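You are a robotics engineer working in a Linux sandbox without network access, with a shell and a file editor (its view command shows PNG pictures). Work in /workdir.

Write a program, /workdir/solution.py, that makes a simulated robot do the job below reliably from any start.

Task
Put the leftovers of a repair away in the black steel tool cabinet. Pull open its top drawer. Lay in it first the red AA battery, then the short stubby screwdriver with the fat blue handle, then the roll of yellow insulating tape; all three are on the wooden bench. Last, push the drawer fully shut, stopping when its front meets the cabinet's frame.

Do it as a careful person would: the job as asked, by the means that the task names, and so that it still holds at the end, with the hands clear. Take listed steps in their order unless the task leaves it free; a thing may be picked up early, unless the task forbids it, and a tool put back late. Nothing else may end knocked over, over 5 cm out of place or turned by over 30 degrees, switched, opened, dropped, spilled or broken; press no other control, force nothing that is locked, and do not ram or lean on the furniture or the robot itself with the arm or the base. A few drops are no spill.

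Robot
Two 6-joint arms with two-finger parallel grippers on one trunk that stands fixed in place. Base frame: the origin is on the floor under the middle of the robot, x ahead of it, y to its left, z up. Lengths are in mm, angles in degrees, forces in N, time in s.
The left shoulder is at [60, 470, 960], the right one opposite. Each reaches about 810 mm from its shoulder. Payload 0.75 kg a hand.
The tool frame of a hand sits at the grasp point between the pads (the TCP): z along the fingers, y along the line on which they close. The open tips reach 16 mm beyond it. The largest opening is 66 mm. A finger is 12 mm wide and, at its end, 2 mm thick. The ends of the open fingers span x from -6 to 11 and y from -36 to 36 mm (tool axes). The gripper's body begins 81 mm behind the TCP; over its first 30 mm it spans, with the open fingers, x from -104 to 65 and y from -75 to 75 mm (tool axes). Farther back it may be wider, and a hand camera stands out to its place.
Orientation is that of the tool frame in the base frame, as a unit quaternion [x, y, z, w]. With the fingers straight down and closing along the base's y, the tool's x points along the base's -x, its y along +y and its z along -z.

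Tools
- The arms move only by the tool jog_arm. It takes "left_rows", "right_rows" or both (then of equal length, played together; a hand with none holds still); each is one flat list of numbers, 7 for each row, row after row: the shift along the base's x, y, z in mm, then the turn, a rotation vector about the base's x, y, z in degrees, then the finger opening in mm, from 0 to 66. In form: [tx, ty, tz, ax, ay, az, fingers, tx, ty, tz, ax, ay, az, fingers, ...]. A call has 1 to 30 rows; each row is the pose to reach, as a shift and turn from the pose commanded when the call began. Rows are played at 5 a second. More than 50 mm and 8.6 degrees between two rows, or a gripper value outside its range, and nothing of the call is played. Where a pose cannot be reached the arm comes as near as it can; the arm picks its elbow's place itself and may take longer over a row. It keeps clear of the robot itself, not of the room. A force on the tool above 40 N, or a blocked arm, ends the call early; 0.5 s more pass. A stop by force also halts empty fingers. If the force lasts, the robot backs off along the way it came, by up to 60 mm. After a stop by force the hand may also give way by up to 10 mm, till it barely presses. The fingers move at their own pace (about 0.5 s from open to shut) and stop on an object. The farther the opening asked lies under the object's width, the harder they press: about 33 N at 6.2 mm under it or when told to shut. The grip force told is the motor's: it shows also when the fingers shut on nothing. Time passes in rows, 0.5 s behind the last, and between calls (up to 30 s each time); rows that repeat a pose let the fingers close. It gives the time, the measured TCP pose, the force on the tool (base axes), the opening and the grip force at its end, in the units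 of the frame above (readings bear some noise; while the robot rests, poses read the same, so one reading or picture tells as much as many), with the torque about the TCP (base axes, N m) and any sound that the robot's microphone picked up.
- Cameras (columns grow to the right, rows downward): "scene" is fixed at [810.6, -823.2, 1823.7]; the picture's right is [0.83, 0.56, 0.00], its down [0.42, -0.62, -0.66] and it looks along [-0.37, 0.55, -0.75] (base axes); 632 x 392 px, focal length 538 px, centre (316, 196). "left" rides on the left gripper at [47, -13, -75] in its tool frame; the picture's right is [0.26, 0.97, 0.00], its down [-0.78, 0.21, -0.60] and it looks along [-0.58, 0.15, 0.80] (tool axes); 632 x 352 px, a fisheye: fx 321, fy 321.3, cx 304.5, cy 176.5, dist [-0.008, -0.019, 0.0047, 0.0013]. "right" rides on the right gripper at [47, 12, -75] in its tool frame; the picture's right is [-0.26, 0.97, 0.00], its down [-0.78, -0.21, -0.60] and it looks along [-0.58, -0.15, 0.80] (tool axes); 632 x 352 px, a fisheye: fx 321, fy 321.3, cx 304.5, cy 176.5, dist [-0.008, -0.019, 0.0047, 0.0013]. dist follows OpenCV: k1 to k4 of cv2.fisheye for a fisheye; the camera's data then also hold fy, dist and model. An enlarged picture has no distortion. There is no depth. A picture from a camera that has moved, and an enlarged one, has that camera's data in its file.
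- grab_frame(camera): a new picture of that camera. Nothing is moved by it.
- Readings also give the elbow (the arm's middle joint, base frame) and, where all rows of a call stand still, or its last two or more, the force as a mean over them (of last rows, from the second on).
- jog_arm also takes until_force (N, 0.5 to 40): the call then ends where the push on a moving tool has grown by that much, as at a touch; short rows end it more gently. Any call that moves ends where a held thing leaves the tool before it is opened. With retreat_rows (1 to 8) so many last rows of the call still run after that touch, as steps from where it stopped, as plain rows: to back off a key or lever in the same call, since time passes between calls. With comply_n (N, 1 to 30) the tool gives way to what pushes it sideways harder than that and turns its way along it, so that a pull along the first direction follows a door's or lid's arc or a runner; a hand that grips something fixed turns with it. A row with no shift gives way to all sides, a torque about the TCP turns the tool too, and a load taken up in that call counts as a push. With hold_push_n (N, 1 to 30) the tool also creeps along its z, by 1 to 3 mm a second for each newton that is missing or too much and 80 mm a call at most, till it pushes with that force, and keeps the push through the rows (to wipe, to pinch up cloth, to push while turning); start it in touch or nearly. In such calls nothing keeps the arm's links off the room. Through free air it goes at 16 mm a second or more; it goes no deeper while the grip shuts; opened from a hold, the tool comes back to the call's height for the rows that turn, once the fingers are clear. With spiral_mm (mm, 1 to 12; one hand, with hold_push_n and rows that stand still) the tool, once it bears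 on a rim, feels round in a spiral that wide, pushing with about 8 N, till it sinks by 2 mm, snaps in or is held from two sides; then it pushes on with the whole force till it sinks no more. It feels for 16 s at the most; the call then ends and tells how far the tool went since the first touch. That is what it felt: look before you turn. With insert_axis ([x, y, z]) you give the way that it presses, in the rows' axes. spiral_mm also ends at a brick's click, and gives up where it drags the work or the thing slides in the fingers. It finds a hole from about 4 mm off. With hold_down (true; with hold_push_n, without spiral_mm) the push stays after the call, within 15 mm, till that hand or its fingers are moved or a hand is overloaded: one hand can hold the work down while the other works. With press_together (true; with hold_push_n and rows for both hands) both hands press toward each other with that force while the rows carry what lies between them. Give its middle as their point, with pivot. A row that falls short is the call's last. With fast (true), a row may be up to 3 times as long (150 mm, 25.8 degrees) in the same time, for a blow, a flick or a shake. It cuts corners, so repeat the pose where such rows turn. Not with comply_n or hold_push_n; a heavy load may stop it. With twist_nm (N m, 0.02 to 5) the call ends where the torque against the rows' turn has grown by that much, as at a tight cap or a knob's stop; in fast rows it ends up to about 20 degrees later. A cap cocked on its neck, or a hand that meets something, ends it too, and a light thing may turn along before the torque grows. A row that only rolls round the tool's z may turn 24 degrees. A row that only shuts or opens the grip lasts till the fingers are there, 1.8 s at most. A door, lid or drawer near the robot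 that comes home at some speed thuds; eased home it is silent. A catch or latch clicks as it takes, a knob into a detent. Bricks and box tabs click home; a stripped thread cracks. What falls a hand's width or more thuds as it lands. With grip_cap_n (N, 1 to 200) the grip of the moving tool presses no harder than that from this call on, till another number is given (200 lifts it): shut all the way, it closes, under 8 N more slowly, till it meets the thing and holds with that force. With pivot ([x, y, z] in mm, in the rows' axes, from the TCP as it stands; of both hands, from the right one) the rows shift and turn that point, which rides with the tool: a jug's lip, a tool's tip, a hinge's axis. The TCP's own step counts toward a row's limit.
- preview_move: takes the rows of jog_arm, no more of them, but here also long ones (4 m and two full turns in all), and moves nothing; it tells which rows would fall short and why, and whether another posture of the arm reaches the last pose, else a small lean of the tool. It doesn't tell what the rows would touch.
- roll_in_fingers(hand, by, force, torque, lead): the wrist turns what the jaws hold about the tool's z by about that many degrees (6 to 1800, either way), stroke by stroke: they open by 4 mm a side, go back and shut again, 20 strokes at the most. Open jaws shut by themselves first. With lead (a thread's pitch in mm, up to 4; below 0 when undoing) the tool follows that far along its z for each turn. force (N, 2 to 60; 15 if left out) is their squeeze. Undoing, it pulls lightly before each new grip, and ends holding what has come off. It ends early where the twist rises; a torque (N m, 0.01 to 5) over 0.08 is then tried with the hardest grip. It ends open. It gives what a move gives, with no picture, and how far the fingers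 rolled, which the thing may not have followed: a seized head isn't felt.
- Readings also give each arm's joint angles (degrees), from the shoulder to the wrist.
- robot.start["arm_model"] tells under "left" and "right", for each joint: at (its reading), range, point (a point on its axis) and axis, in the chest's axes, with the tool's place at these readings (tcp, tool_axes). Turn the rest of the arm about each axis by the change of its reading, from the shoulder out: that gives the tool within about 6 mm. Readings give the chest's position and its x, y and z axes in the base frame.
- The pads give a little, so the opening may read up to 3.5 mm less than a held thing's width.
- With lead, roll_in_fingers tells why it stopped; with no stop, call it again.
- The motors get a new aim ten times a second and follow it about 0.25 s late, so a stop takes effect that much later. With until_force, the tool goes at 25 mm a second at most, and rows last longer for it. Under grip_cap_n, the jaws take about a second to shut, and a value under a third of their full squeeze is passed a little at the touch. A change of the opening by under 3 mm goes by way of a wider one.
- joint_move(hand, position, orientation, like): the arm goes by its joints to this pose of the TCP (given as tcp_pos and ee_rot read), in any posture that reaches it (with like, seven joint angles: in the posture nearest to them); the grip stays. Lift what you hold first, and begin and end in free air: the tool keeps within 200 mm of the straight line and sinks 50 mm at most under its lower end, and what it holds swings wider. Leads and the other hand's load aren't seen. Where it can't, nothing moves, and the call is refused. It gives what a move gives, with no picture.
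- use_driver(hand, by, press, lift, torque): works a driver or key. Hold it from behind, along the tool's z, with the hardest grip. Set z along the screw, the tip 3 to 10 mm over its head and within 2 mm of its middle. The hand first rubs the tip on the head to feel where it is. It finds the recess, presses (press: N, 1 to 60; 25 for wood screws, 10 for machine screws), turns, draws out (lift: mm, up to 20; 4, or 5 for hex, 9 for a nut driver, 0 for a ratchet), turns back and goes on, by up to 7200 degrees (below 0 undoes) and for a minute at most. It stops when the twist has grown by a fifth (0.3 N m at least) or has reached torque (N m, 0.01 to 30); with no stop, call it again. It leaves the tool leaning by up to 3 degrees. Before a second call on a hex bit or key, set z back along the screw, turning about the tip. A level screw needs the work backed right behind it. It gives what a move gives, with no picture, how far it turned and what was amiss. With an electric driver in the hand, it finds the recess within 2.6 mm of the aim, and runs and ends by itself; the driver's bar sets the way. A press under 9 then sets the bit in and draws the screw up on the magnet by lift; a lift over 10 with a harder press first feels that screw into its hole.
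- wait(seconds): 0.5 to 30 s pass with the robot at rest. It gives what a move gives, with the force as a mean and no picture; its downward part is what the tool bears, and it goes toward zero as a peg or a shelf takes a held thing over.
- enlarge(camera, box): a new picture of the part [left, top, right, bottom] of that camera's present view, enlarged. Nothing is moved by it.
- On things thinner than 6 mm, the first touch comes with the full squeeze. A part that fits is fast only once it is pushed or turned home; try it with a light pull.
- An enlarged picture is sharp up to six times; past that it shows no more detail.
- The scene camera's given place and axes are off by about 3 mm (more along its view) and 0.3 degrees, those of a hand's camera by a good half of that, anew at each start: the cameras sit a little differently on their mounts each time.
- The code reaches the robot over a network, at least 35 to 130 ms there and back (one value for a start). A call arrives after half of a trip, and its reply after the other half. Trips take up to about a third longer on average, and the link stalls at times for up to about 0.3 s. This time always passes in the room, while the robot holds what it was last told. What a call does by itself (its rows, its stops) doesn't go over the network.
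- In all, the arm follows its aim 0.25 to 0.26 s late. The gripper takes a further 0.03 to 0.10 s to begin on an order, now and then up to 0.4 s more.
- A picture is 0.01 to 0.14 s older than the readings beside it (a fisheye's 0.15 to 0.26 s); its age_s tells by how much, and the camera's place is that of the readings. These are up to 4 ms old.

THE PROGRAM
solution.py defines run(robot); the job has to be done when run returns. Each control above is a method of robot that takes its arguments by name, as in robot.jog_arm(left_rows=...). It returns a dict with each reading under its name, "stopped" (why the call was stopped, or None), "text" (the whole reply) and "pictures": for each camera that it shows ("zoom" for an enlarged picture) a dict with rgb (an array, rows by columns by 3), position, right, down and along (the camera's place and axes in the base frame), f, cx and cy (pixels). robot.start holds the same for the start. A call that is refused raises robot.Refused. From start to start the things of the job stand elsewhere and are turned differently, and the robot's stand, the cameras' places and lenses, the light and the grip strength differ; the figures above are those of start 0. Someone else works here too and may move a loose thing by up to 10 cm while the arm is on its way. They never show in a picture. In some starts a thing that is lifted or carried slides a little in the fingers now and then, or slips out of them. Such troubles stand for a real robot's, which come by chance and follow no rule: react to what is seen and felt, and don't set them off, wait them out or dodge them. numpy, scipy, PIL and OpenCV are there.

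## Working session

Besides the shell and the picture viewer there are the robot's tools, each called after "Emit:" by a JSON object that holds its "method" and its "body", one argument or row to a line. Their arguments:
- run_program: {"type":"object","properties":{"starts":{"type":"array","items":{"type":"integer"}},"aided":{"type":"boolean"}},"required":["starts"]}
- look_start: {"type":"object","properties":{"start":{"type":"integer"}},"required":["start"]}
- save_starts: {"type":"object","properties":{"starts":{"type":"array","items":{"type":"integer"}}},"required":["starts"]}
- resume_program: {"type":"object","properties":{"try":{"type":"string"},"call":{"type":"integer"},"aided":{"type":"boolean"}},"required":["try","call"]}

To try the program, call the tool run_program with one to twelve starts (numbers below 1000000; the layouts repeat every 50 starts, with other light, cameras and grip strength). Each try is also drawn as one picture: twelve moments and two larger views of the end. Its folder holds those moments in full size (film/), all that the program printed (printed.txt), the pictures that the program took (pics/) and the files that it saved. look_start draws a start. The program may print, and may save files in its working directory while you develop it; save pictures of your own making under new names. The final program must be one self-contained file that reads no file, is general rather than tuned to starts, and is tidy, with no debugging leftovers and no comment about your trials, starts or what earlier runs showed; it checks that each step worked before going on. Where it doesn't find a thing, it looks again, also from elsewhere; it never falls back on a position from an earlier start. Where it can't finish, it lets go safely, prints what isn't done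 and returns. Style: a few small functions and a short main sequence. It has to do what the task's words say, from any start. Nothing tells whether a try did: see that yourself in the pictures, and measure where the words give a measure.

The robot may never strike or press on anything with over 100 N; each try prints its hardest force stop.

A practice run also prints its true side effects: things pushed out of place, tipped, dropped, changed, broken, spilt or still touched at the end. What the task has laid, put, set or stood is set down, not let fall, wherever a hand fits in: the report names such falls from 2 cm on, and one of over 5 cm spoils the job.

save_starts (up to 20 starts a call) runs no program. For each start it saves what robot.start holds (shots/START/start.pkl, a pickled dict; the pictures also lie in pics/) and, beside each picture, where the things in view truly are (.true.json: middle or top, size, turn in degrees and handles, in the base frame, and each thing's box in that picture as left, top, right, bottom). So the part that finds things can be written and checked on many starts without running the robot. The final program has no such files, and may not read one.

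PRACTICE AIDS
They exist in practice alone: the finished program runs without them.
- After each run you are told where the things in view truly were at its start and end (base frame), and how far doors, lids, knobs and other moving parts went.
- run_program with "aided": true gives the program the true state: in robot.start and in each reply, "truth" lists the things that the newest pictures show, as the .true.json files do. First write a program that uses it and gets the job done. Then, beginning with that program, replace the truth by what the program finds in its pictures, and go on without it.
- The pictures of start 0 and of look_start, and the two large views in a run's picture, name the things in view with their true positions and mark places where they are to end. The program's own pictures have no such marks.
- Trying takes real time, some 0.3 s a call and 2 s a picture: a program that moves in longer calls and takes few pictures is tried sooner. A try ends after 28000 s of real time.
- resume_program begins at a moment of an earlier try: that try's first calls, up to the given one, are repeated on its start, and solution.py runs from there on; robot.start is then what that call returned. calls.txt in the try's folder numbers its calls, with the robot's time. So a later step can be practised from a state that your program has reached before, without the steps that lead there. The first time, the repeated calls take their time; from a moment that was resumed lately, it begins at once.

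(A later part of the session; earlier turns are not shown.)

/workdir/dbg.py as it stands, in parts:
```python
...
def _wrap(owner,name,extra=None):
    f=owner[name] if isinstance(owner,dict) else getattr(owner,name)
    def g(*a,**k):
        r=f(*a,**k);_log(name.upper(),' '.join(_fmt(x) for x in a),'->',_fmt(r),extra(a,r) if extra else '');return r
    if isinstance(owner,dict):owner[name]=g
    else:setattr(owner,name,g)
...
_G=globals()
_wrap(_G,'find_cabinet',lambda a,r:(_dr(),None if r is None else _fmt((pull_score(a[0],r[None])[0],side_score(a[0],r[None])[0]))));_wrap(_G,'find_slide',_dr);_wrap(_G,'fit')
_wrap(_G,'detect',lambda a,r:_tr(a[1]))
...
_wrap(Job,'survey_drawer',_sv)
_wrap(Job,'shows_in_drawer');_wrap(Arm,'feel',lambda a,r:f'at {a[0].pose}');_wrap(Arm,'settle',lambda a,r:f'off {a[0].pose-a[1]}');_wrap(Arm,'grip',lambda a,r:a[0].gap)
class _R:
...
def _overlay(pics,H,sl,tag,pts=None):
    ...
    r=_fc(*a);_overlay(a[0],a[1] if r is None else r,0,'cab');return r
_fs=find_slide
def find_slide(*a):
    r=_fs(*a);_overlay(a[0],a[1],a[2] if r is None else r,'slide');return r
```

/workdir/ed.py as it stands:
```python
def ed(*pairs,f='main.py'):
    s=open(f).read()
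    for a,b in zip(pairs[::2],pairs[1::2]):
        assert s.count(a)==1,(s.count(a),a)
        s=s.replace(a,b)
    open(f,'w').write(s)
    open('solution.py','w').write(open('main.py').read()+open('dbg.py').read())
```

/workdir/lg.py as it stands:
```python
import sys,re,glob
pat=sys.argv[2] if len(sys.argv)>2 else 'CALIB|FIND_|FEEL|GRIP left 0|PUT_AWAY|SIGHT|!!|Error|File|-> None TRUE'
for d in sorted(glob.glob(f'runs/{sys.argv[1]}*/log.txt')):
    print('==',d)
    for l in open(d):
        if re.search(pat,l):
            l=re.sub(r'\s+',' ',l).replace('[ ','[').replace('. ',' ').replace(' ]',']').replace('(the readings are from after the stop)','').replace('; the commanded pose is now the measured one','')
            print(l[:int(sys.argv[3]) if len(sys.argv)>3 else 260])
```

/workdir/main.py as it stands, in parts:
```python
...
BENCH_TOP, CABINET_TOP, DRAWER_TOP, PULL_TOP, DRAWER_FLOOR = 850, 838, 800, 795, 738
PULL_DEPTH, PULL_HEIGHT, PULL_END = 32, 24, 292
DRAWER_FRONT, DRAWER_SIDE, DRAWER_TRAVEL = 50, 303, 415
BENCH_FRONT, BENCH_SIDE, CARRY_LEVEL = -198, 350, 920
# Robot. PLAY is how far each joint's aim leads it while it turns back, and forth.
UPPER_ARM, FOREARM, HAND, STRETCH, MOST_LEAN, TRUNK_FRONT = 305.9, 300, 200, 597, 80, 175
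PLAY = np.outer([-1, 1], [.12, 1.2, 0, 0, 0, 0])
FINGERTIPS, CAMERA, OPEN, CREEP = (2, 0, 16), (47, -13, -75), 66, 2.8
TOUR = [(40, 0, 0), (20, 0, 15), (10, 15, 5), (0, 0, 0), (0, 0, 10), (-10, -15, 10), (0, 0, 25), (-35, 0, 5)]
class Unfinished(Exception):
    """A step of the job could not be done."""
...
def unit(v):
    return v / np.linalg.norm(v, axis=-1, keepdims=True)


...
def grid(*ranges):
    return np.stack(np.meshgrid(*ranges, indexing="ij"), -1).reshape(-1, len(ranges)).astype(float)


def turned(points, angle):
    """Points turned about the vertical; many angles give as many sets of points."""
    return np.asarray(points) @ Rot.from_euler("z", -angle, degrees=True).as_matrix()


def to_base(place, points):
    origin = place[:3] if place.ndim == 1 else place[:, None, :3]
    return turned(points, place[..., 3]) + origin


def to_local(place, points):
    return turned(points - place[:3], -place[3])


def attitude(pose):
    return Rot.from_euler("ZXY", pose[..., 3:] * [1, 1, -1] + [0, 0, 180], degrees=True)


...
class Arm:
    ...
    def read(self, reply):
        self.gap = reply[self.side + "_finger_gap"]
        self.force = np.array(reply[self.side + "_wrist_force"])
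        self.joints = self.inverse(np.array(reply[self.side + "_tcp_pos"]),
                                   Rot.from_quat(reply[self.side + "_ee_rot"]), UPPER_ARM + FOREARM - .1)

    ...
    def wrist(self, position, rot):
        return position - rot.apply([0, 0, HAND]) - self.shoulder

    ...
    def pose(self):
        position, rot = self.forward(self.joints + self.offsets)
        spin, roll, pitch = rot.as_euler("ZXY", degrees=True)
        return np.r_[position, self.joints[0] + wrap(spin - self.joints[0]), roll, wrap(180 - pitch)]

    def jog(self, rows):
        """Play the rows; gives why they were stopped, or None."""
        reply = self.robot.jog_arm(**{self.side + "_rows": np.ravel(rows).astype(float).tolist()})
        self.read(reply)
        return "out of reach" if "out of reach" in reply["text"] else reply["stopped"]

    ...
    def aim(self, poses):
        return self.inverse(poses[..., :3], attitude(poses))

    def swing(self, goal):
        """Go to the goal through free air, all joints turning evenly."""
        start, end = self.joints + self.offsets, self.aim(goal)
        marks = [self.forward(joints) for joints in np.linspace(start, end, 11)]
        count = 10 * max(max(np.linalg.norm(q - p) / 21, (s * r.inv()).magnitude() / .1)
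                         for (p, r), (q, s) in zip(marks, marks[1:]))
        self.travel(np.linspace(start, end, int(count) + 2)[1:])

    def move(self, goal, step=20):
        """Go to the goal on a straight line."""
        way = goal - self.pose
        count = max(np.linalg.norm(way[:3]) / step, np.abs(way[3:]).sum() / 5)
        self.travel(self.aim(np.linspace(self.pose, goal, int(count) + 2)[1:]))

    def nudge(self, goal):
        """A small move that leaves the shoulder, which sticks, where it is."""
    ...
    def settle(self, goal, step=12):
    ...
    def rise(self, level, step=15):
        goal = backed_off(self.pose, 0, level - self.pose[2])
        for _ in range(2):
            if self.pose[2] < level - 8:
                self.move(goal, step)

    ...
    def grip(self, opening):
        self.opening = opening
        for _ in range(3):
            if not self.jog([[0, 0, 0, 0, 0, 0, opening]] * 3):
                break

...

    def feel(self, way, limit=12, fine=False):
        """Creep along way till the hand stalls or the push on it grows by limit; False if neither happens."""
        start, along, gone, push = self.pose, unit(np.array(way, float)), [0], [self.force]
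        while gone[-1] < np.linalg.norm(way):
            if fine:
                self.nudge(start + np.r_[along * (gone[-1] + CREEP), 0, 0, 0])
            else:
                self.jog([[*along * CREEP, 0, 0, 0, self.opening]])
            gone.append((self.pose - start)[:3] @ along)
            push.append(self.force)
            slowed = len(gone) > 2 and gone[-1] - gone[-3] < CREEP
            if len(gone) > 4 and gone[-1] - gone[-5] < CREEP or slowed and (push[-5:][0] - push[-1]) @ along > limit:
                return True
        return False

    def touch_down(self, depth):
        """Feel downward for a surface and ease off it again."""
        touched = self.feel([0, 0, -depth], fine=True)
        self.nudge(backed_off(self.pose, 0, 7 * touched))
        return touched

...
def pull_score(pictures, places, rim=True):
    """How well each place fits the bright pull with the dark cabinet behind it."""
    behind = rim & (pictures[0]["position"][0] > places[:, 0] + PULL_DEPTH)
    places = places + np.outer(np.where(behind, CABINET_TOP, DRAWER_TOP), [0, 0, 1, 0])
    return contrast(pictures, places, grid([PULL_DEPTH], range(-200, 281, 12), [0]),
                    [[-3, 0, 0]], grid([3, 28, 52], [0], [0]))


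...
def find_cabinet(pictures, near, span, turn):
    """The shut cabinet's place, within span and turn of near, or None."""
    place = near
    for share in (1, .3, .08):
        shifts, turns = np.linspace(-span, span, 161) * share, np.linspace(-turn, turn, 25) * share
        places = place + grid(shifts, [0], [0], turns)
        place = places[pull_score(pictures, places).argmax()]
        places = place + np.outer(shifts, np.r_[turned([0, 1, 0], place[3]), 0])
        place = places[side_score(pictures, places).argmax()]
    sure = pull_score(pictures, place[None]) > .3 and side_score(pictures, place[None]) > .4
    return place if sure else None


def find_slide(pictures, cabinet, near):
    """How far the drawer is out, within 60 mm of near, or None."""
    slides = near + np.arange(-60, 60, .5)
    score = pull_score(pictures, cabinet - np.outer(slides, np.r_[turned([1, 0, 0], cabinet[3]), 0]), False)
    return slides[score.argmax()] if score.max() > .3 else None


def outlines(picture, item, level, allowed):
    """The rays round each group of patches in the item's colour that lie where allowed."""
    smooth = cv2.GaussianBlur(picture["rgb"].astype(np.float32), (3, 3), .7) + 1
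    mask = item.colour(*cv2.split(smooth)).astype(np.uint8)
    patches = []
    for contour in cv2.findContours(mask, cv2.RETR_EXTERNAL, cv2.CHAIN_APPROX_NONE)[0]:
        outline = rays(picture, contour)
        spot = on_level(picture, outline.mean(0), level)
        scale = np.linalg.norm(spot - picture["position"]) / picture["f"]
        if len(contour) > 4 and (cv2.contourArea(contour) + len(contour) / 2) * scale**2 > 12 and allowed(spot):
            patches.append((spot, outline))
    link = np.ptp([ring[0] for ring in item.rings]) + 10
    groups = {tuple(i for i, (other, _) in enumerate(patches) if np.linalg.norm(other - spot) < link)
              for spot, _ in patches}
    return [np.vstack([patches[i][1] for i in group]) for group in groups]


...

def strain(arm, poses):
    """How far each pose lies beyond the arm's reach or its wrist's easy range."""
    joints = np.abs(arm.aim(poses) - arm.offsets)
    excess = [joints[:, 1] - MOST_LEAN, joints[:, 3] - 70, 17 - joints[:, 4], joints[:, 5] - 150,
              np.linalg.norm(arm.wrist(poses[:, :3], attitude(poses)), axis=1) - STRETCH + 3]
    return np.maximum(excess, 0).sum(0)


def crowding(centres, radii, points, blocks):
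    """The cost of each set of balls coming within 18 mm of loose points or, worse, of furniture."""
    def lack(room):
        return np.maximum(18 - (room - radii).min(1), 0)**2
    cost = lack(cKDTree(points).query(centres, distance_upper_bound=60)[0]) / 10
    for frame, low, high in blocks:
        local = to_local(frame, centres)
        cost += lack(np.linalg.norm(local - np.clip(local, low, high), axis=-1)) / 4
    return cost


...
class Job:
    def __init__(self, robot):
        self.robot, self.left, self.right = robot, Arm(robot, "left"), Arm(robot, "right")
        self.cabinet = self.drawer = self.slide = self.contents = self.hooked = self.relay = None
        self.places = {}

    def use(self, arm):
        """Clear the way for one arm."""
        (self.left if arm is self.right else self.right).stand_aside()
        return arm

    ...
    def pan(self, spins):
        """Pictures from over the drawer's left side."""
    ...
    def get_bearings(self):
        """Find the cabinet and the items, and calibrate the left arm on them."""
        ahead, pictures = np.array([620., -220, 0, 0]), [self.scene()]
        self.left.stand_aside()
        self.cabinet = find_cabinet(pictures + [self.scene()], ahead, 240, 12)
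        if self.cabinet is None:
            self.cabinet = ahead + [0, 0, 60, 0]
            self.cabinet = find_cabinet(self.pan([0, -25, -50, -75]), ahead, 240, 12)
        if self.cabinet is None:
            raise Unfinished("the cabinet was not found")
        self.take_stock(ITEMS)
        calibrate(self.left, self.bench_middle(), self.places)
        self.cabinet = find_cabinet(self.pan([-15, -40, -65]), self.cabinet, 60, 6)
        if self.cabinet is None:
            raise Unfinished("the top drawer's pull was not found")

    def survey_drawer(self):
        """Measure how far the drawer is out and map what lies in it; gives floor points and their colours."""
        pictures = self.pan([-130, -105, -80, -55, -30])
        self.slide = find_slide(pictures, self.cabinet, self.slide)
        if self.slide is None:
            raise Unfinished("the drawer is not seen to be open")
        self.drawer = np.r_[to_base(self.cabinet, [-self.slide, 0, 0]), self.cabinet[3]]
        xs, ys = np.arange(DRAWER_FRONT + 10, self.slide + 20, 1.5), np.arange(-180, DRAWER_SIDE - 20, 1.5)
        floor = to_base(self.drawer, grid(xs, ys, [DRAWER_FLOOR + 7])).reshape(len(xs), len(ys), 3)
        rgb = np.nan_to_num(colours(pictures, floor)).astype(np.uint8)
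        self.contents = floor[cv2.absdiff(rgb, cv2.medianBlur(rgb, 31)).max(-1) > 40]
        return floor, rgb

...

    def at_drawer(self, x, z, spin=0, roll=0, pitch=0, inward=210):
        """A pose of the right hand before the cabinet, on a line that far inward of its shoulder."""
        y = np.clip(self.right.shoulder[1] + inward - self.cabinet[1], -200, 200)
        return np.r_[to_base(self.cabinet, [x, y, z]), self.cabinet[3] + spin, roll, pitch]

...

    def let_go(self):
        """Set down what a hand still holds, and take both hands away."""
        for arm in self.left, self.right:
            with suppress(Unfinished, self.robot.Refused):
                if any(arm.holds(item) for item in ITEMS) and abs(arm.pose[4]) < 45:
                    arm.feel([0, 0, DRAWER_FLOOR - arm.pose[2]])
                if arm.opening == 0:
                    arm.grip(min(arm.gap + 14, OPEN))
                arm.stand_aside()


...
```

```bash
cd /workdir && cp main.py tmp/main_v3.py && python3 - <<'EOF'
from ed import ed
s=open('main.py').read()
def between(a,b): i=s.index(a); return s[i:s.index(b,i)]
ed('''UPPER_ARM, FOREARM, HAND, STRETCH, MOST_LEAN, TRUNK_FRONT = 305.9, 300, 200, 597, 80, 175
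''','''UPPER_ARM, FOREARM, HAND, STRETCH, FAR, MOST_LEAN, TRUNK_FRONT = 305.9, 300, 200, 597, 722, 80, 175
''',
'''FINGERTIPS, CAMERA, OPEN, CREEP = (2, 0, 16), (47, -13, -75), 66, 2.8''','''FINGERTIPS, CAMERA, OPEN = (2, 0, 16), (47, -13, -75), 66''',
between('    def feel(','    def touch_down'),
'''    def feel(self, way, limit=8, fine=False):
        """Creep along way till the hand stalls or the push on it grows by limit; False if neither happens."""
        start, along, gone, push = self.pose, unit(np.array(way, float)), [0], [self.force]
        step = 2.8 if fine else 1.5
        while gone[-1] < np.linalg.norm(way):
            if fine:
                self.nudge(start + np.r_[along * (gone[-1] + step), 0, 0, 0])
            elif self.jog([[*along * step, 0, 0, 0, self.opening]]):
                return True
            gone.append((self.pose - start)[:3] @ along)
            push.append(self.force)
            slowed = len(gone) > 2 and gone[-1] - gone[-3] < (step if fine else 1.6 * step)
            if len(gone) > 4 and gone[-1] - gone[-5] < step or slowed and (push[-5:][0] - push[-1]) @ along > limit:
                return True
        return False

''',
'self.feel([0, 0, -depth], fine=True)','self.feel([0, 0, -depth], 12, fine=True)',
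between('def find_slide','def outlines'),
'''def find_drawer(pictures, cabinet, slide):
    """The place of the drawer that is about so far out, or None."""
    slides, turns = grid(slide + np.arange(-60, 60), cabinet[3] + np.arange(-3, 3, .3)).T
    places = np.c_[cabinet[:3] - slides[:, None] * turned([1, 0, 0], turns), turns]
    score = pull_score(pictures, places, rim=False)
    return places[score.argmax()] if score.max() > .25 else None


''',
"sure = pull_score(pictures, place[None]) > .3 and","sure = pull_score(pictures, place[None]) > .22 and",
between('def strain','def crowding'),
'''def strain(arm, poses):
    """The cost of each pose stretching the arm or, far worse, lying beyond its joints' easy range."""
    joints = np.abs(arm.aim(poses) - arm.offsets)
    excess = [joints[:, 1] - MOST_LEAN, joints[:, 3] - 70, 17 - joints[:, 4], joints[:, 5] - 150,
              np.linalg.norm(arm.wrist(poses[:, :3], attitude(poses)), axis=1) - STRETCH + 3]
    return 50 * np.maximum(excess, 0).sum(0) + np.maximum(55 - joints[:, 2], 0)**2 / 50


''',
"self.cabinet = self.drawer = self.slide = self.contents = self.hooked = self.relay = None",
"self.cabinet = self.drawer = self.slide = self.contents = self.relay = self.home = self.hooked = None",
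"self.cabinet, 60, 6)","self.cabinet, 60, 0)",
between("        pictures = self.pan([-130","        xs, ys = np.arange(DRAWER_FRONT + 10"),
'''        pictures = self.pan([-130, -105, -80, -55, -30])
        self.drawer = find_drawer(pictures, self.cabinet, self.slide)
        if self.drawer is None:
            raise Unfinished("the drawer is not seen to be open")
        self.slide = np.linalg.norm((self.cabinet - self.drawer)[:2])
''',
between("    def at_drawer(","    def let_go"),
'''    def at_drawer(self, x, z, spin=0, roll=0, inward=210):
        """A pose of the right hand before the cabinet, on a line that far inward of its shoulder."""
        y = np.clip(self.right.shoulder[1] + inward - self.cabinet[1], -200, 200)
        return np.r_[to_base(self.cabinet, [x, y, z]), self.cabinet[3] + spin, roll, 0]

    def level(self, x, z, spin=105):
        """Such a pose with the fingers pointing at the cabinet, one over the other."""
        return self.at_drawer(x, z, spin, -82, 300)

    def advance(self):
        """How far the right hand has got along the drawer's runners."""
        return to_local(self.cabinet, self.right.pose[:3])[0]

    def feel_ahead(self, far, limit=8):
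        return self.right.feel(turned([far, 0, 0], self.cabinet[3]), limit)

    def pull_handle(self):
        """Feel for the pull, pinch it and draw it as far as the wrist has room before the trunk."""
        arm = self.use(self.right)
        arm.move(self.level(-85, CARRY_LEVEL))
        for z in PULL_TOP - PULL_HEIGHT / 2 + np.array([0, 15, -15, 28, -28]):
            arm.opening = 14
            arm.settle(self.level(-85, z), step=20)
            arm.move(self.level(-65, z), step=6)
            arm.move(self.level(-45, z), step=6)
            if not self.feel_ahead(48):
                continue
            x = self.advance()
            arm.move(self.level(x - 20, z), step=6)
            arm.grip(OPEN)
            arm.move(self.level(x - 6, z), step=4)
            self.feel_ahead(x + 24 - self.advance())
            if self.advance() > x + 12:
                arm.grip(0)
            if abs(arm.gap - PULL_HEIGHT) < 7:
                break
            arm.grip(OPEN)
            arm.move(self.level(x - 20, z), step=6)
        else:
            raise Unfinished("the drawer's pull could not be gripped")
        self.home, x, z = (x, z), self.advance(), arm.pose[2]
        self.slide = min(arm.pose[0] - TRUNK_FRONT - 255, 220)
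        for out, step in (25, 4), (self.slide / 2, 10), (self.slide, 10):
            arm.move(self.level(x - out, z), step)
        held = abs(arm.gap - PULL_HEIGHT) < 7
        arm.grip(OPEN)
        arm.move(self.level(x - self.slide - 42, z, 125), step=8)
        if not held:
            raise Unfinished("the drawer's pull slipped out of the fingers")

    def open_drawer(self):
        """Start the drawer by its pull, then draw it on with the fingers behind its front."""
        arm, depth = self.right, PULL_TOP - 17
        self.pull_handle()
        arm.rise(CARRY_LEVEL)
        arm.grip(0)
        start = DRAWER_FRONT + 42 - self.slide
        arm.move(self.at_drawer(start, CARRY_LEVEL))
        arm.settle(self.at_drawer(start, depth + 60))
        arm.move(self.at_drawer(start, depth), step=8)
        end = max(TRUNK_FRONT + 120 - self.cabinet[0], DRAWER_FRONT + 15 - DRAWER_TRAVEL)
        for x in np.linspace(start, end + 20, 5)[1:]:
            arm.move(self.at_drawer(x, depth), step=8)
        arm.move(self.at_drawer(end, depth), step=3)
        self.hooked = self.advance()
        self.slide = DRAWER_FRONT + 15 - self.hooked
        arm.move(self.at_drawer(self.hooked + 15, depth + 10), step=6)
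        self.survey_drawer()
        floor = to_base(self.drawer, [150, 130, 0]) - self.left.shoulder
        corner = to_base(self.cabinet, [BENCH_FRONT + 60, BENCH_SIDE + 60, 0]) - self.right.shoulder
        self.relay = np.linalg.norm(corner[:2]) < FAR - 15 < np.linalg.norm(floor[:2])

    def shut_drawer(self):
        """Push the drawer in from above, then ease it home to where its pull was felt at first."""
        arm, (home, z), room = self.use(self.right), self.home, TRUNK_FRONT + 295 - self.cabinet[0]
        start, depth = self.hooked - DRAWER_FRONT - 40, PULL_TOP - 10
        arm.offsets = np.zeros(6)
        arm.grip(0)
        arm.swing(self.at_drawer(start, CARRY_LEVEL))
        arm.settle(self.at_drawer(start, depth + 40))
        for x in np.linspace(start, room, 5):
            arm.move(self.at_drawer(x, depth), step=7)
        arm.move(self.at_drawer(room - 20, depth + 15), step=7)
        arm.rise(CARRY_LEVEL)
        arm.opening = 14
        arm.move(self.level(room - 40, CARRY_LEVEL))
        arm.settle(self.level(room - 40, z), step=20)
        for x in np.linspace(room - 20, home - 25, 4):
            arm.move(self.level(x, z), step=7)
        for _ in range(6):
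            if self.feel_ahead(home + 6 - self.advance()) and self.advance() > home - 1.5:
                break
        gap = home - self.advance()
        arm.move(self.level(home - gap - 50, z), step=10)
        if gap > 3:
            raise Unfinished(f"the drawer stops {gap:.0f} mm short")

''')
ed("_wrap(_G,'find_slide',_dr)","_wrap(_G,'find_drawer',_dr)",
'''_fs=find_slide
def find_slide(*a):
    r=_fs(*a);_overlay(a[0],a[1],a[2] if r is None else r,'slide');return r''',
'''_fs=find_drawer
def find_drawer(*a):
    r=_fs(*a);_overlay(a[0],np.r_[a[1][:3],(a[1] if r is None else r)[3]],a[2] if r is None else np.linalg.norm((r-a[1])[:2]),'slide');return r''',
"lambda a,r:f'at {a[0].pose}'","lambda a,r:f'at {a[0].pose} F {a[0].force}'",f='dbg.py')
EOF
python3 -m pyflakes main.py 2>&1 | head; cat > chk.py <<'EOF'
import ast,builtins,sys,symtable
src=open('main.py').read()
import main
top=set(dir(main))|set(dir(builtins))
def walk(t):
    for s in t.get_symbols():
        if s.is_global() and s.get_name() not in top: print('undefined',s.get_name(),'in',t.get_name())
    for c in t.get_children(): walk(c)
walk(symtable.symtable(src,'main.py','exec'))
import re
for n in dir(main):
    if not n.startswith('__') and len(re.findall(r'\b'+n+r'\b',src))<2: print('unused',n)
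attrs=set(re.findall(r'(?:self|arm|job|self\.left|self\.right)\.(\w+)',src))
for a in attrs:
    if not (hasattr(main.Arm,a) or hasattr(main.Job,a) or re.search(r'self\.'+a+r'\b[\w., ]*=',src)): print('attr?',a)
for c in main.Arm,main.Job:
    for a in vars(c):
        if not a.startswith('__') and len(re.findall(r'\b'+a+r'\b',src))<2: print('unused method',a)
print(max(map(len,src.split('\n'))),'cols',src.count('\n'),'lines')
EOF
python3 chk.py
```

```text
python3.13: No module named pyflakes
unused run
123 cols 924 lines
```

Emit:
{"method": "run_program", "body": {
  "starts": [0,19,2,5],
  "aided": true
}}

```text
start 0: the program ran to its end; ended at 650 s after 481 calls; force stops 0; side effects: none; picture: runs/016_start0/film.png
truly, at the start (base frame, mm): top drawer cabinet drawer middle [737.0, -315.0, 751.0], slid to 0.0 (shut 0.0, open 435.0); aa battery middle [384.0, 274.0, 857.0], turned -163.0 degrees; stubby screwdriver middle [495.0, 199.0, 866.0], turned -174.0 degrees; insulating tape middle [618.0, 178.0, 859.0], turned 140.0 degrees; solder sucker plunger middle [698.0, 101.0, 865.0], slid to -0.0 (shut 0.0, open 36.0)
truly, at the end (base frame, mm): top drawer cabinet drawer middle [737.0, -315.0, 751.0], slid to -0.0 (shut 0.0, open 435.0); insulating tape middle [775.0, -377.0, 747.0], turned -1.0 degrees; yellow front shell middle [684.0, -520.0, 846.0], turned -90.0 degrees; tweezers middle [691.0, 432.0, 853.0], turned -90.0 degrees; tweezers leg middle [696.0, 430.0, 853.0], turned to -0.0 degrees (shut 0.0, open 4.0); pry tool middle [716.0, 445.0, 852.0], turned -94.0 degrees
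truly, parts that move: top drawer cabinet drawer slides from 0 (shut) to 435 (open) mm: 0 at the start, 0 to 308.8 on the way, -0 at the end; solder sucker plunger slides from 0 (shut) to 36 (open) mm: -0 at the start, -0 to -0 on the way, -0 at the end; tweezers leg turns from 0 (shut) to 4 (open) degrees: -0 at the start, -0 to -0 on the way, -0 at the end; solder sucker release button slides from 0 (shut) to 2 (open) mm: -0 at the start, -0 to -0 on the way, -0 at the end; forceps arm turns from 0 (shut) to 32 (open) degrees: 0 at the start, 0 to 0 on the way, 0 at the end; holder cradle turns from 0 (shut) to 40 (open) degrees: -0 at the start, -0 to -0 on the way, -0 at the end; second drawer cabinet drawer slides from 0 (shut) to 435 (open) mm: 0 at the start, 0 to 0 on the way, 0 at the end; third drawer cabinet drawer slides from 0 (shut) to 435 (open) mm: 0 at the start, 0 to 0 on the way, 0 at the end

start 19: the program ran to its end; ended at 515 s after 360 calls; force stops 0; side effects: none; picture: runs/016_start19/film.png
truly, at the start (base frame, mm): top drawer cabinet drawer middle [887.0, -265.0, 751.0], slid to 0.0 (shut 0.0, open 435.0); aa battery middle [592.0, 108.0, 857.0], turned 42.0 degrees; stubby screwdriver middle [595.0, 231.0, 866.0], turned -106.0 degrees; insulating tape middle [708.0, 258.0, 859.0], turned 152.0 degrees
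truly, at the end (base frame, mm): top drawer cabinet drawer middle [887.0, -265.0, 751.0], slid to -0.0 (shut 0.0, open 435.0); aa battery middle [840.0, -117.0, 745.0], turned -75.0 degrees; insulating tape middle [958.0, -71.0, 747.0], turned 120.0 degrees
truly, parts that move: top drawer cabinet drawer slides from 0 (shut) to 435 (open) mm: 0 at the start, 0 to 422.7 on the way, -0 at the end; solder sucker plunger slides from 0 (shut) to 36 (open) mm: -0 at the start, -0 to -0 on the way, -0 at the end; solder sucker release button slides from 0 (shut) to 2 (open) mm: -0 at the start, -0 to -0 on the way, -0 at the end; tweezers leg turns from 0 (shut) to 4 (open) degrees: -0 at the start, -0 to -0 on the way, -0 at the end; second drawer cabinet drawer slides from 0 (shut) to 435 (open) mm: 0 at the start, 0 to 0 on the way, 0 at the end; third drawer cabinet drawer slides from 0 (shut) to 435 (open) mm: 0 at the start, 0 to 0 on the way, 0 at the end; fourth drawer cabinet drawer slides from 0 (shut) to 435 (open) mm: 0 at the start, 0 to 0 on the way, 0 at the end; forceps arm turns from 0 (shut) to 32 (open) degrees: 0 at the start, 0 to 0 on the way, 0 at the end

start 2: the program ran to its end; ended at 480 s after 335 calls; force stops 3, the hardest at 40 N; side effects: none; picture: runs/016_start2/film.png
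truly, at the start (base frame, mm): top drawer cabinet drawer middle [837.0, -215.0, 751.0], slid to 0.0 (shut 0.0, open 435.0); aa battery middle [607.0, 331.0, 857.0], turned 141.0 degrees; stubby screwdriver middle [718.0, 277.0, 866.0], turned -122.0 degrees; insulating tape middle [726.0, 169.0, 859.0], turned -58.0 degrees
truly, at the end (base frame, mm): top drawer cabinet drawer middle [837.0, -215.0, 751.0], slid to -0.0 (shut 0.0, open 435.0); stubby screwdriver middle [792.0, -98.0, 754.0], turned 116.0 degrees; insulating tape middle [929.0, -18.0, 747.0], turned -80.0 degrees
truly, parts that move: top drawer cabinet drawer slides from 0 (shut) to 435 (open) mm: 0 at the start, 0 to 393 on the way, -0 at the end; solder sucker plunger slides from 0 (shut) to 36 (open) mm: -0 at the start, -0 to -0 on the way, -0 at the end; solder sucker release button slides from 0 (shut) to 2 (open) mm: -0 at the start, -0 to -0 on the way, -0 at the end; tweezers leg turns from 0 (shut) to 4 (open) degrees: -0 at the start, -0 to -0 on the way, -0 at the end; forceps arm turns from 0 (shut) to 32 (open) degrees: 0 at the start, 0 to 0 on the way, 0 at the end; tilt lock knob turns from 0 (shut) to 180 (open) degrees: 0 at the start, 0 to 0 on the way, 0 at the end; holder cradle turns from 0 (shut) to 40 (open) degrees: -0 at the start, -0 to -0 on the way, -0 at the end; second drawer cabinet drawer slides from 0 (shut) to 435 (open) mm: 0 at the start, 0 to 0 on the way, 0 at the end

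start 5: the program ran to its end; ended at 520 s after 368 calls; force stops 0; side effects: none; picture: runs/016_start5/film.png
truly, at the start (base frame, mm): top drawer cabinet drawer middle [787.0, -215.0, 751.0], slid to 0.0 (shut 0.0, open 435.0); aa battery middle [402.0, 295.0, 857.0], turned -133.0 degrees; stubby screwdriver middle [480.0, 287.0, 866.0], turned -59.0 degrees; insulating tape middle [652.0, 254.0, 859.0], turned -45.0 degrees
truly, at the end (base frame, mm): top drawer cabinet drawer middle [787.0, -215.0, 751.0], slid to -0.0 (shut 0.0, open 435.0); stubby screwdriver middle [749.0, -115.0, 754.0], turned -58.0 degrees; insulating tape middle [872.0, -10.0, 747.0], turned -71.0 degrees; tweezers middle [741.0, 532.0, 853.0], turned -90.0 degrees; tweezers leg middle [746.0, 530.0, 853.0], turned to -0.0 degrees (shut 0.0, open 4.0)
truly, parts that move: top drawer cabinet drawer slides from 0 (shut) to 435 (open) mm: 0 at the start, 0 to 362 on the way, -0 at the end; tweezers leg turns from 0 (shut) to 4 (open) degrees: -0 at the start, -0 to -0 on the way, -0 at the end; solder sucker plunger slides from 0 (shut) to 36 (open) mm: -0 at the start, -0 to -0 on the way, -0 at the end; solder sucker release button slides from 0 (shut) to 2 (open) mm: -0 at the start, -0 to -0 on the way, -0 at the end; forceps arm turns from 0 (shut) to 32 (open) degrees: 0 at the start, 0 to 0 on the way, 0 at the end; second drawer cabinet drawer slides from 0 (shut) to 435 (open) mm: 0 at the start, 0 to 0 on the way, 0 at the end; third drawer cabinet drawer slides from 0 (shut) to 435 (open) mm: 0 at the start, 0 to 0 on the way, 0 at the end; fourth drawer cabinet drawer slides from 0 (shut) to 435 (open) mm: 0 at the start, 0 to 0 on the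 way, 0 at the end
```

```bash
cd /workdir; cp main.py tmp/main_v4.py; cat runs/016_*/printed.txt; python3 lg.py 016_ 'CALIB|FIND_DR|FEEL|PUT_AWAY|!!|Error|File|GRIP (left|right) 0|SIGHT|LAY |SHOWS' 170 | grep -v PLAN_
```

```text
== runs/016_start0/log.txt
[29 34s] CALIBRATE [1.1 -1 0.8 -2.1 1.8 4.1] 16 sightings 
[55 79s] FEEL right [48 -0.2 0] 8 -> True at [518.4 -171.5 777.3 105.4 -81.8 -0.6] F [-23.6 -15.8 15.7] 
[78 98s] FEEL right [33.8 -0.1 0] 8 -> False at [542.5 -169.7 795.5 97.2 -82.8 7.2] F [-8.8 -5.6 5.2] 
[79 100s] GRIP right 0 -> None 24.7 
[86 112s] GRIP right 0 -> None 0.0 
[116 168s] FIND_DRAWER [..] [551.3 -313 0 -0.2] 318.20 -> [230.1 -315.1 0 0.4] TRUE [235.0, -315.0, 782.0] 308.8 
[126 176s] SIGHT  left battery [377.2 284.1 856.6 201.6] 850 -> ([375.5 274 855.5 198.1],[373.1 273 866 22.1 0 25]) 
[134 183s] FEEL left (0,0,-22) 12 -> True at [372.6 274.3 871.1 20.7 -2.1 24.7] F [-1.5 -3.6 17.3] 
[136 185s] GRIP left 0 -> None 13.0 
[150 204s] FEEL left (0,0,-45) 12 -> True at [406.5 88.8 872.8 -120.6 1.8 19.9] F [9 -7.4 16.2] 
[151 205s] LAY  left battery [375.5 274 855.5 198.1] -> [404.8 87.6 857 58.3] 
[183 244s] CALIBRATE [0.1 0.1 0.1 0.1 1.2 -0.6] 8 sightings 
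[191 253s] SIGHT  right battery [414.9 100.2 856.4 239.5] 850 -> ([416.3 92.6 853.5 239.1],[414.1 89 863.8 58.1 0 32.5]) 
[199 261s] FEEL right (0,0,-22) 12 -> True at [414.2 88.6 869.3 58 0.4 33.7] F [4.9 8.2 14] 
[201 263s] GRIP right 0 -> None 13.1 
[215 281s] FEEL right (0,0,-45) 12 -> True at [453.1 -217.6 763.9 33 0.1 21.9] F [-1.7 -1.2 3.4] 
[216 282s] LAY  right battery [416.3 92.6 853.5 239.1] -> [455.4 -217.6 745 212.5] 
[236 314s] FIND_DRAWER [..] [551.3 -313 0 -0.2] 321.20 -> [230.1 -315.1 0 0.4] TRUE [235.0, -315.0, 782.0] 308.8 
[236 314s] SHOWS_IN_DRAWER  battery [455.4 -217.6 745 212.5] -> True 
[236 314s] PUT_AWAY  battery -> None TRUE [449.0, -226.0, 745.0] 27.0 tilt 47 
[248 323s] SIGHT  left screwdriver [521.6 212 867.2 184.4] 850 -> ([517 203.4 865.6 185.4],[519 203.6 866.1 3.3 0 25]) 
[255 330s] FEEL left (0,0,-22) 12 -> True at [518.7 203.7 872.7 2.3 -0.7 26.4] F [3.4 -6.6 14.2] 
[257 332s] GRIP left 0 -> None 33.5 
[271 350s] FEEL left (0,0,-45) 12 -> True at [403.8 86.6 873.3 -120.5 2.1 25.1] F [7.8 -0.5 17.5] 
[272 350s] LAY  left screwdriver [517 203.4 865.6 185.4] -> [404.8 87.6 867 58.3] 
[287 377s] SIGHT  right screwdriver [407.5 95.3 867.1 49.5] 850 -> ([396.9 77.2 870.4 58.1],[398.3 78.9 870.7 50.9 0 32.5]) 
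[297 385s] FEEL right (0,0,-22) 12 -> True at [398.7 79.4 869 51.1 0.6 34.3] F [0.8 5.2 15.6] 
[299 387s] GRIP right 0 -> None 35.3 
[312 407s] FEEL right (0,0,-45) 12 -> True at [488.5 -279.5 764.6 24.1 0.1 21.8] F [2 0.3 3.2] 
[313 407s] LAY  right screwdriver [396.9 77.2 870.4 58.1] -> [487.9 -281.4 755 23.8] 
[333 439s] FIND_DRAWER [..] [551.3 -313 0 -0.2] 321.20 -> [230.1 -315.1 0 0.4] TRUE [235.0, -315.0, 782.0] 308.8 
[333 439s] SHOWS_IN_DRAWER  screwdriver [487.9 -281.4 755 23.8] -> True 
[333 439s] PUT_AWAY  screwdriver -> None TRUE [499.0, -274.0, 753.0] 37.0 tilt 0 
[345 448s] SIGHT  left tape [619.1 187.7 860.1 -0.6] 850 -> ([610.8 180.7 865.4 0.3],[609.1 181.6 873.3 -26.8 0 27.5]) 
[358 460s] FEEL left (0,0,-22) 12 -> True at [608.4 181.6 873.5 -26.6 -0.3 29.5] F [8.6 -4.4 12.7] 
[360 462s] GRIP left 0 -> None 59.1 
[372 477s] FEEL left (0,0,-45) 12 -> True at [405.2 88.4 873.8 -120.6 1.7 25] F [8.4 -6.4 11.1] 
[373 478s] LAY  left tape [610.8 180.7 865.4 0.3] -> [404.8 87.6 859.5 -121.7] 
[387 503s] SIGHT  right tape [405.4 98 860 0.5] 850 -> ([403.3 87.5 860.9 0.1],[402.1 85.6 868.7 58.7 0 30]) 
[402 517s] FEEL right (0,0,-22) 12 -> True at [401.6 86.1 869.2 58.8 0.1 31.3] F [12.7 19.7 3] 
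[404 519s] GRIP right 0 -> None 58.9 
[416 538s] FEEL right (0,0,-45) 12 -> True at [457.7 -376.9 764 13.1 0.2 17.3] F [5.4 0 5.1] 
[417 538s] LAY  right tape [403.3 87.5 860.9 0.1] -> [456.5 -377.6 747.5 13.1] 
[437 568s] FIND_DRAWER [..] [551.3 -313 0 -0.2] 321.20 -> [230.1 -315.1 0 0.4] TRUE [235.0, -315.0, 782.0] 308.8 
[437 568s] SHOWS_IN_DRAWER  tape [456.5 -377.6 747.5 13.1] -> True 
[437 568s] PUT_AWAY  tape -> None TRUE [466.0, -377.0, 747.0] -1.0 tilt 0 
[440 579s] GRIP right 0 -> None 0.0 
[469 628s] jog r 1 [1.5 -0 0] -> [509.8 -169.8 780.8] F [-8 -7 8] gap 13.9 q [111 -148 68 81] !! ['heard: click'] 
[476 634s] FEEL right [31.7 -0.1 0] 8 -> True at [518 -170 779.7 105.5 -81.8 -0.5] F [-17.1 -12.2 11.5] 
== runs/016_start19/log.txt
[29 34s] CALIBRATE [0.1 0.2 -0 -1 0.1 -0.6] 19 sightings 
[79 99s] FEEL right [48 0.1 0] 8 -> True at [680.7 -168.8 776.6 104.4 -81.3 0.7] F [-29.1 -15.5 15.2] 
[105 122s] FEEL right [34 0.1 0] 8 -> False at [705.8 -171.6 779.7 103.1 -82.1 2.2] F [-21.1 -11.5 11.4] 
[106 123s] GRIP right 0 -> None 25.9 
[113 137s] GRIP right 0 -> None 0.0 
[144 192s] FIND_DRAWER [..] [683 -269.2 0 0.2] 411.69 -> [270.3 -266 0 -0.4] TRUE [271.0, -265.0, 782.0] 422.6 
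[156 212s] SIGHT  left battery [594.9 108.7 855.7 43.3] 850 -> ([604 117.4 854.1 41.4],[596.5 114.3 864 33.5 -9 47.5]) 
[167 223s] FEEL left (0,0,-22) 12 -> True at [596.1 114.4 868.7 33 -9.5 48.4] F [10.7 -17.2 12] 
[169 225s] GRIP left 0 -> None 13.0 
[182 253s] FEEL left (0,0,-45) 12 -> True at [424.3 -129.6 753.8 -72.9 1 46] F [5.6 -8.6 2.2] 
[183 254s] LAY  left battery [604 117.4 854.1 41.4] -> [429.3 -139.2 745 -73.8] 
[202 276s] FIND_DRAWER [..] [683 -269.2 0 0.2] 412.69 -> [270.3 -266 0 -0.4] TRUE [271.0, -265.0, 782.0] 422.6 
[202 276s] SHOWS_IN_DRAWER  battery [429.3 -139.2 745 -73.8] -> True 
[202 276s] PUT_AWAY  battery -> None TRUE [423.0, -115.0, 745.0] -74.0 tilt 13 
[213 294s] SIGHT  left screwdriver [603.4 257.1 866.2 253.9] 850 -> ([602.5 256.7 867.8 249.6],[602 254 867.8 -101.4 3 45]) 
[222 304s] FEEL left (0,0,-22) 12 -> True at [600.1 253.5 867.9 -100.4 4.5 44.5] F [9.7 5.5 14.1] 
[224 306s] GRIP left 0 -> None 34.1 
[239 335s] FEEL left (0,0,-45) 12 -> True at [471.5 -115 754.5 -54.5 0.1 47.5] F [-1.4 5.1 3.6] 
[240 336s] LAY  left screwdriver [602.5 256.7 867.8 249.6] -> [469.5 -115.5 755 -55] 
[259 358s] FIND_DRAWER [..] [683 -269.2 0 0.2] 412.69 -> [270.3 -266 0 -0.4] TRUE [271.0, -265.0, 782.0] 422.7 
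[259 358s] SHOWS_IN_DRAWER  screwdriver [469.5 -115.5 755 -55] -> True 
[259 358s] PUT_AWAY  screwdriver -> None TRUE [465.0, -116.0, 754.0] -60.0 tilt 22 
[269 369s] SIGHT  left tape [708 256.5 859.4 -0.3] 850 -> ([707.4 255.2 860.4 0.1],[703.7 256.4 867.2 -18.2 0 45]) 
[280 381s] FEEL left (0,0,-22) 12 -> True at [703 255.8 865.7 -18.4 0.5 47.3] F [17.3 -7.5 6.8] 
[282 383s] GRIP left 0 -> None 59.8 
[296 404s] FEEL left (0,0,-45) 12 -> True at [528.9 -69.9 752.4 -49.5 0.2 47.1] F [1.7 -4.2 3.1] 
[297 405s] LAY  left tape [707.4 255.2 860.4 0.1] -> [533.8 -76 747.5 -49] 
[316 428s] FIND_DRAWER [..] [683 -269.2 0 0.2] 412.69 -> [270.3 -266 0 -0.4] TRUE [271.0, -265.0, 782.0] 422.7 
[316 428s] SHOWS_IN_DRAWER  tape [533.8 -76 747.5 -49] -> True 
[316 428s] PUT_AWAY  tape -> None TRUE [534.0, -71.0, 747.0] 120.0 tilt 0 
[319 438s] GRIP right 0 -> None 0.0 
[349 493s] jog r 1 [1.5 0 0] -> [672.4 -173.5 771.9] F [-16 -10 11] gap 13.9 q [75 -158 44 76] !! ['heard: click'] 
[355 498s] FEEL right [34.4 0.1 0] 8 -> True at [680.6 -173.3 772.2 104.2 -81.7 0.6] F [-25.4 -11.7 12] 
== runs/016_start2/log.txt
[29 33s] CALIBRATE [-0.9 0.4 -0.5 4.4 0.2 0.9] 22 sightings 
[54 76s] FEEL right [48 -0.3 0] 8 -> True at [618.6 -169.4 779.6 105.8 -81.8 -1.1] F [-26.8 -14.5 12.5] 
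[80 99s] FEEL right [34.4 -0.2 0] 8 -> False at [643.2 -172.6 778.3 101.9 -81.9 2.9] F [-15 -8.7 9.3] 
[81 100s] GRIP right 0 -> None 24.8 
[88 116s] GRIP right 0 -> None 0.0 
[119 169s] FIND_DRAWER [..] [656.4 -206.8 0 -0.3] 408.09 -> [262.4 -206.8 0 -0] TRUE [255.0, -215.0, 782.0] 389.2 
[130 187s] SIGHT  left battery [604.2 334.9 856 140.4] 850 -> ([613 336 854.2 141.9],[609.4 339 864.3 -38.9 0 35]) 
[139 196s] FEEL left (0,0,-22) 12 -> True at [608.2 338.6 868.8 -37.9 1.7 36.8] F [7.4 2 12.3] 
[141 198s] GRIP left 0 -> None 13.2 
[151 224s] FEEL left (0,0,-45) 12 -> True at [472.9 -74.8 760.8 -52.4 -0.4 36.7] F [16.1 -19.1 2.8] 
[152 224s] LAY  left battery [613 336 854.2 141.9] -> [476.4 -78.8 745 127.2] 
[171 246s] FIND_DRAWER [..] [656.4 -206.8 0 -0.3] 394.09 -> [261.4 -208.9 0 0.3] TRUE [255.0, -215.0, 782.0] 389.2 
[171 246s] SHOWS_IN_DRAWER  battery [476.4 -78.8 745 127.2] -> True 
[171 246s] PUT_AWAY  battery -> None TRUE [462.0, -83.0, 745.0] 127.0 tilt 39 
[184 265s] SIGHT  left screwdriver [734.9 297.9 867.1 239.2] 850 -> ([734 308.3 865.8 238.6],[731.8 308.7 870.7 45.7 -21 35]) 
[193 274s] FEEL left (0,0,-22) 12 -> True at [731.8 308.6 878.1 45.2 -21.2 35.6] F [20.9 -10.5 11.1] 
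[195 276s] GRIP left 0 -> None 35.5 
[197 286s] jog l 27 [-318.5 -420.2 10.1] -> [708.2 238.9 908.9] F [6 -2 2] gap 35.5 q [34 -18 59 70] !! ['stopped in row 6 (left hand): the force on the tool passed its l
[198 288s] jog l 24 [-296.2 -351.8 27.1] -> [671 158.9 899.1] F [19 -10 3] gap 34.9 q [35 -14 58 56] !! ['stopped in row 7 (left hand): the force on the tool passed its l
[199 290s] jog l 20 [-259 -271.8 36.9] -> [622.6 79 907.4] F [-13 9 -4] gap 34.9 q [38 -10 56 43] !! ['stopped in row 8 (left hand): the force on the tool passed its limi
[208 303s] FEEL left (0,0,-45) 12 -> True at [421.1 -122.2 769 -58.3 0.2 36.1] F [0.7 -0.5 4.6] 
[209 304s] LAY  left screwdriver [734 308.3 865.8 238.6] -> [418.9 -120 755 121.3] 
[228 325s] FIND_DRAWER [..] [656.4 -206.8 0 -0.3] 395.09 -> [261.4 -208.9 0 0.3] TRUE [255.0, -215.0, 782.0] 389.2 
[228 325s] SHOWS_IN_DRAWER  screwdriver [418.9 -120 755 121.3] -> True 
[228 325s] PUT_AWAY  screwdriver -> None TRUE [415.0, -122.0, 753.0] 116.0 tilt 0 
[238 335s] SIGHT  left tape [728.8 167.3 859.7 0.3] 850 -> ([729.5 176.6 861.9 0],[725.8 178.3 868.3 -24.3 0 47.5]) 
[256 352s] FEEL left (0,0,-22) 12 -> True at [727 179.2 867.8 -23.9 -0 49.1] F [25.6 -10.5 2.4] 
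[258 355s] GRIP left 0 -> None 60.8 
[273 376s] FEEL left (0,0,-45) 12 -> True at [542 -9.6 756.4 -44.9 0.1 41.9] F [14.8 -15.4 2.7] 
[274 376s] LAY  left tape [729.5 176.6 861.9 0] -> [546.4 -15.4 747.5 -44.9] 
[293 399s] FIND_DRAWER [..] [656.4 -206.8 0 -0.3] 395.09 -> [261.4 -208.9 0 0.3] TRUE [255.0, -215.0, 782.0] 389.2 
[293 399s] SHOWS_IN_DRAWER  tape [546.4 -15.4 747.5 -44.9] -> True 
[293 399s] PUT_AWAY  tape -> None TRUE [538.0, -18.0, 747.0] -80.0 tilt 0 
[295 407s] GRIP right 0 -> None 0.0 
[324 459s] jog r 1 [1.5 -0 0] -> [610.2 -175.2 774.9] F [-14 -7 10] gap 13.9 q [92 -155 54 78] !! ['heard: click'] 
[330 464s] FEEL right [33.7 -0.2 0] 8 -> True at [618.5 -174.8 773.9 102.1 -81.3 2.3] F [-25.1 -12.5 12.5] 
== runs/016_start5/log.txt
[29 35s] CALIBRATE [0.3 0.1 0.1 -0 -0.5 2.7] 11 sightings 
[68 90s] FEEL right [48 0 0.] 8 -> True at [586.2 -169.3 778.2 107.7 -81.8 -2.4] F [-19.5 -11.1 12.6] 
[94 113s] FEEL right [32.2 0 0] 8 -> False at [611.9 -172.8 779.6 102.2 -81.6 2.8] F [-11.3 -6.5 9.9] 
[95 114s] GRIP right 0 -> None 24.4 
[102 128s] GRIP right 0 -> None 0.2 
[132 182s] FIND_DRAWER [..] [603.9 -210.1 0 0] 371.69 -> [237.2 -213.9 0 0.6] TRUE [232.0, -215.0, 782.0] 362.0 
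[149 210s] SIGHT  left battery [398.7 304.1 855.9 226.8] 850 -> ([403.6 296.7 855.3 226.6],[401.1 294 865.7 46.4 0 30]) 
[160 220s] FEEL left (0,0,-22) 12 -> True at [400.9 294.2 867.7 45.7 -0.6 30.3] F [1.9 -6.5 18.4] 
[162 222s] GRIP left 0 -> None 13.2 
[178 251s] FEEL left (0,0,-45) 12 -> True at [439.3 -71.4 755.1 -55 0.1 33.2] F [12.4 -17.6 3.3] 
[179 252s] LAY  left battery [403.6 296.7 855.3 226.6] -> [441.8 -75.8 745 125] 
[198 275s] FIND_DRAWER [..] [603.9 -210.1 0 0] 366.69 -> [238.2 -213.9 0 0.6] TRUE [232.0, -215.0, 782.0] 362.0 
[198 275s] SHOWS_IN_DRAWER  battery [441.8 -75.8 745 125] -> True 
[198 275s] PUT_AWAY  battery -> None TRUE [440.0, -71.0, 745.0] 125.0 tilt 39 
[215 300s] SIGHT  left screwdriver [465.9 319.7 867.2 296.6] 850 -> ([465.1 319.9 869.2 298.5],[466 318.1 869.6 -62.8 0 25]) 
[226 310s] FEEL left (0,0,-22) 12 -> True at [463.1 317.6 868.3 -61.7 2.5 26.2] F [0.4 2.8 17.8] 
[228 313s] GRIP left 0 -> None 34.0 
[242 339s] FEEL left (0,0,-45) 12 -> True at [373.3 -85.6 754.9 -60.7 -0.1 27.6] F [11.8 -20.3 4.2] 
[243 340s] LAY  left screwdriver [465.1 319.9 869.2 298.5] -> [370.9 -84.5 755 -60.7] 
[262 363s] FIND_DRAWER [..] [603.9 -210.1 0 0] 365.69 -> [238.2 -212 0 0.3] TRUE [232.0, -215.0, 782.0] 361.9 
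[262 363s] SHOWS_IN_DRAWER  screwdriver [370.9 -84.5 755 -60.7] -> True 
[262 363s] PUT_AWAY  screwdriver -> None TRUE [373.0, -93.0, 753.0] -58.0 tilt 0 
[274 374s] SIGHT  left tape [651.7 263 860.1 0.1] 850 -> ([651.1 258.9 862.4 0.3],[649.3 259.6 870.3 -19.3 0 27.5]) 
[288 388s] FEEL left (0,0,-22) 12 -> True at [649.2 261.1 866.9 -19.3 -0.1 29.7] F [12.3 -5.6 8.3] 
[290 391s] GRIP left 0 -> None 60.2 
[302 409s] FEEL left (0,0,-45) 12 -> True at [509.9 -5.4 755.4 -46.4 -0.1 31.2] F [14.8 -16.6 2.3] 
[303 410s] LAY  left tape [651.1 258.9 862.4 0.3] -> [515.2 -10.5 747.5 -46.6] 
[322 434s] FIND_DRAWER [..] [603.9 -210.1 0 0] 365.69 -> [238.2 -212 0 0.3] TRUE [232.0, -215.0, 782.0] 361.9 
[322 434s] SHOWS_IN_DRAWER  tape [515.2 -10.5 747.5 -46.6] -> True 
[322 434s] PUT_AWAY  tape -> None TRUE [509.0, -10.0, 747.0] -71.0 tilt 0 
[325 443s] GRIP right 0 -> None 0.2 
[357 498s] jog r 1 [1.5 0 0] -> [578.8 -173.3 775.4] F [-10 -7 8] gap 13.9 q [98 -154 59 79] !! ['heard: click'] 
[363 503s] FEEL right [33.9 0 0] 8 -> True at [585.9 -172.6 773.9 106.6 -81.4 -1.8] F [-23.9 -13.1 14.3] 
```

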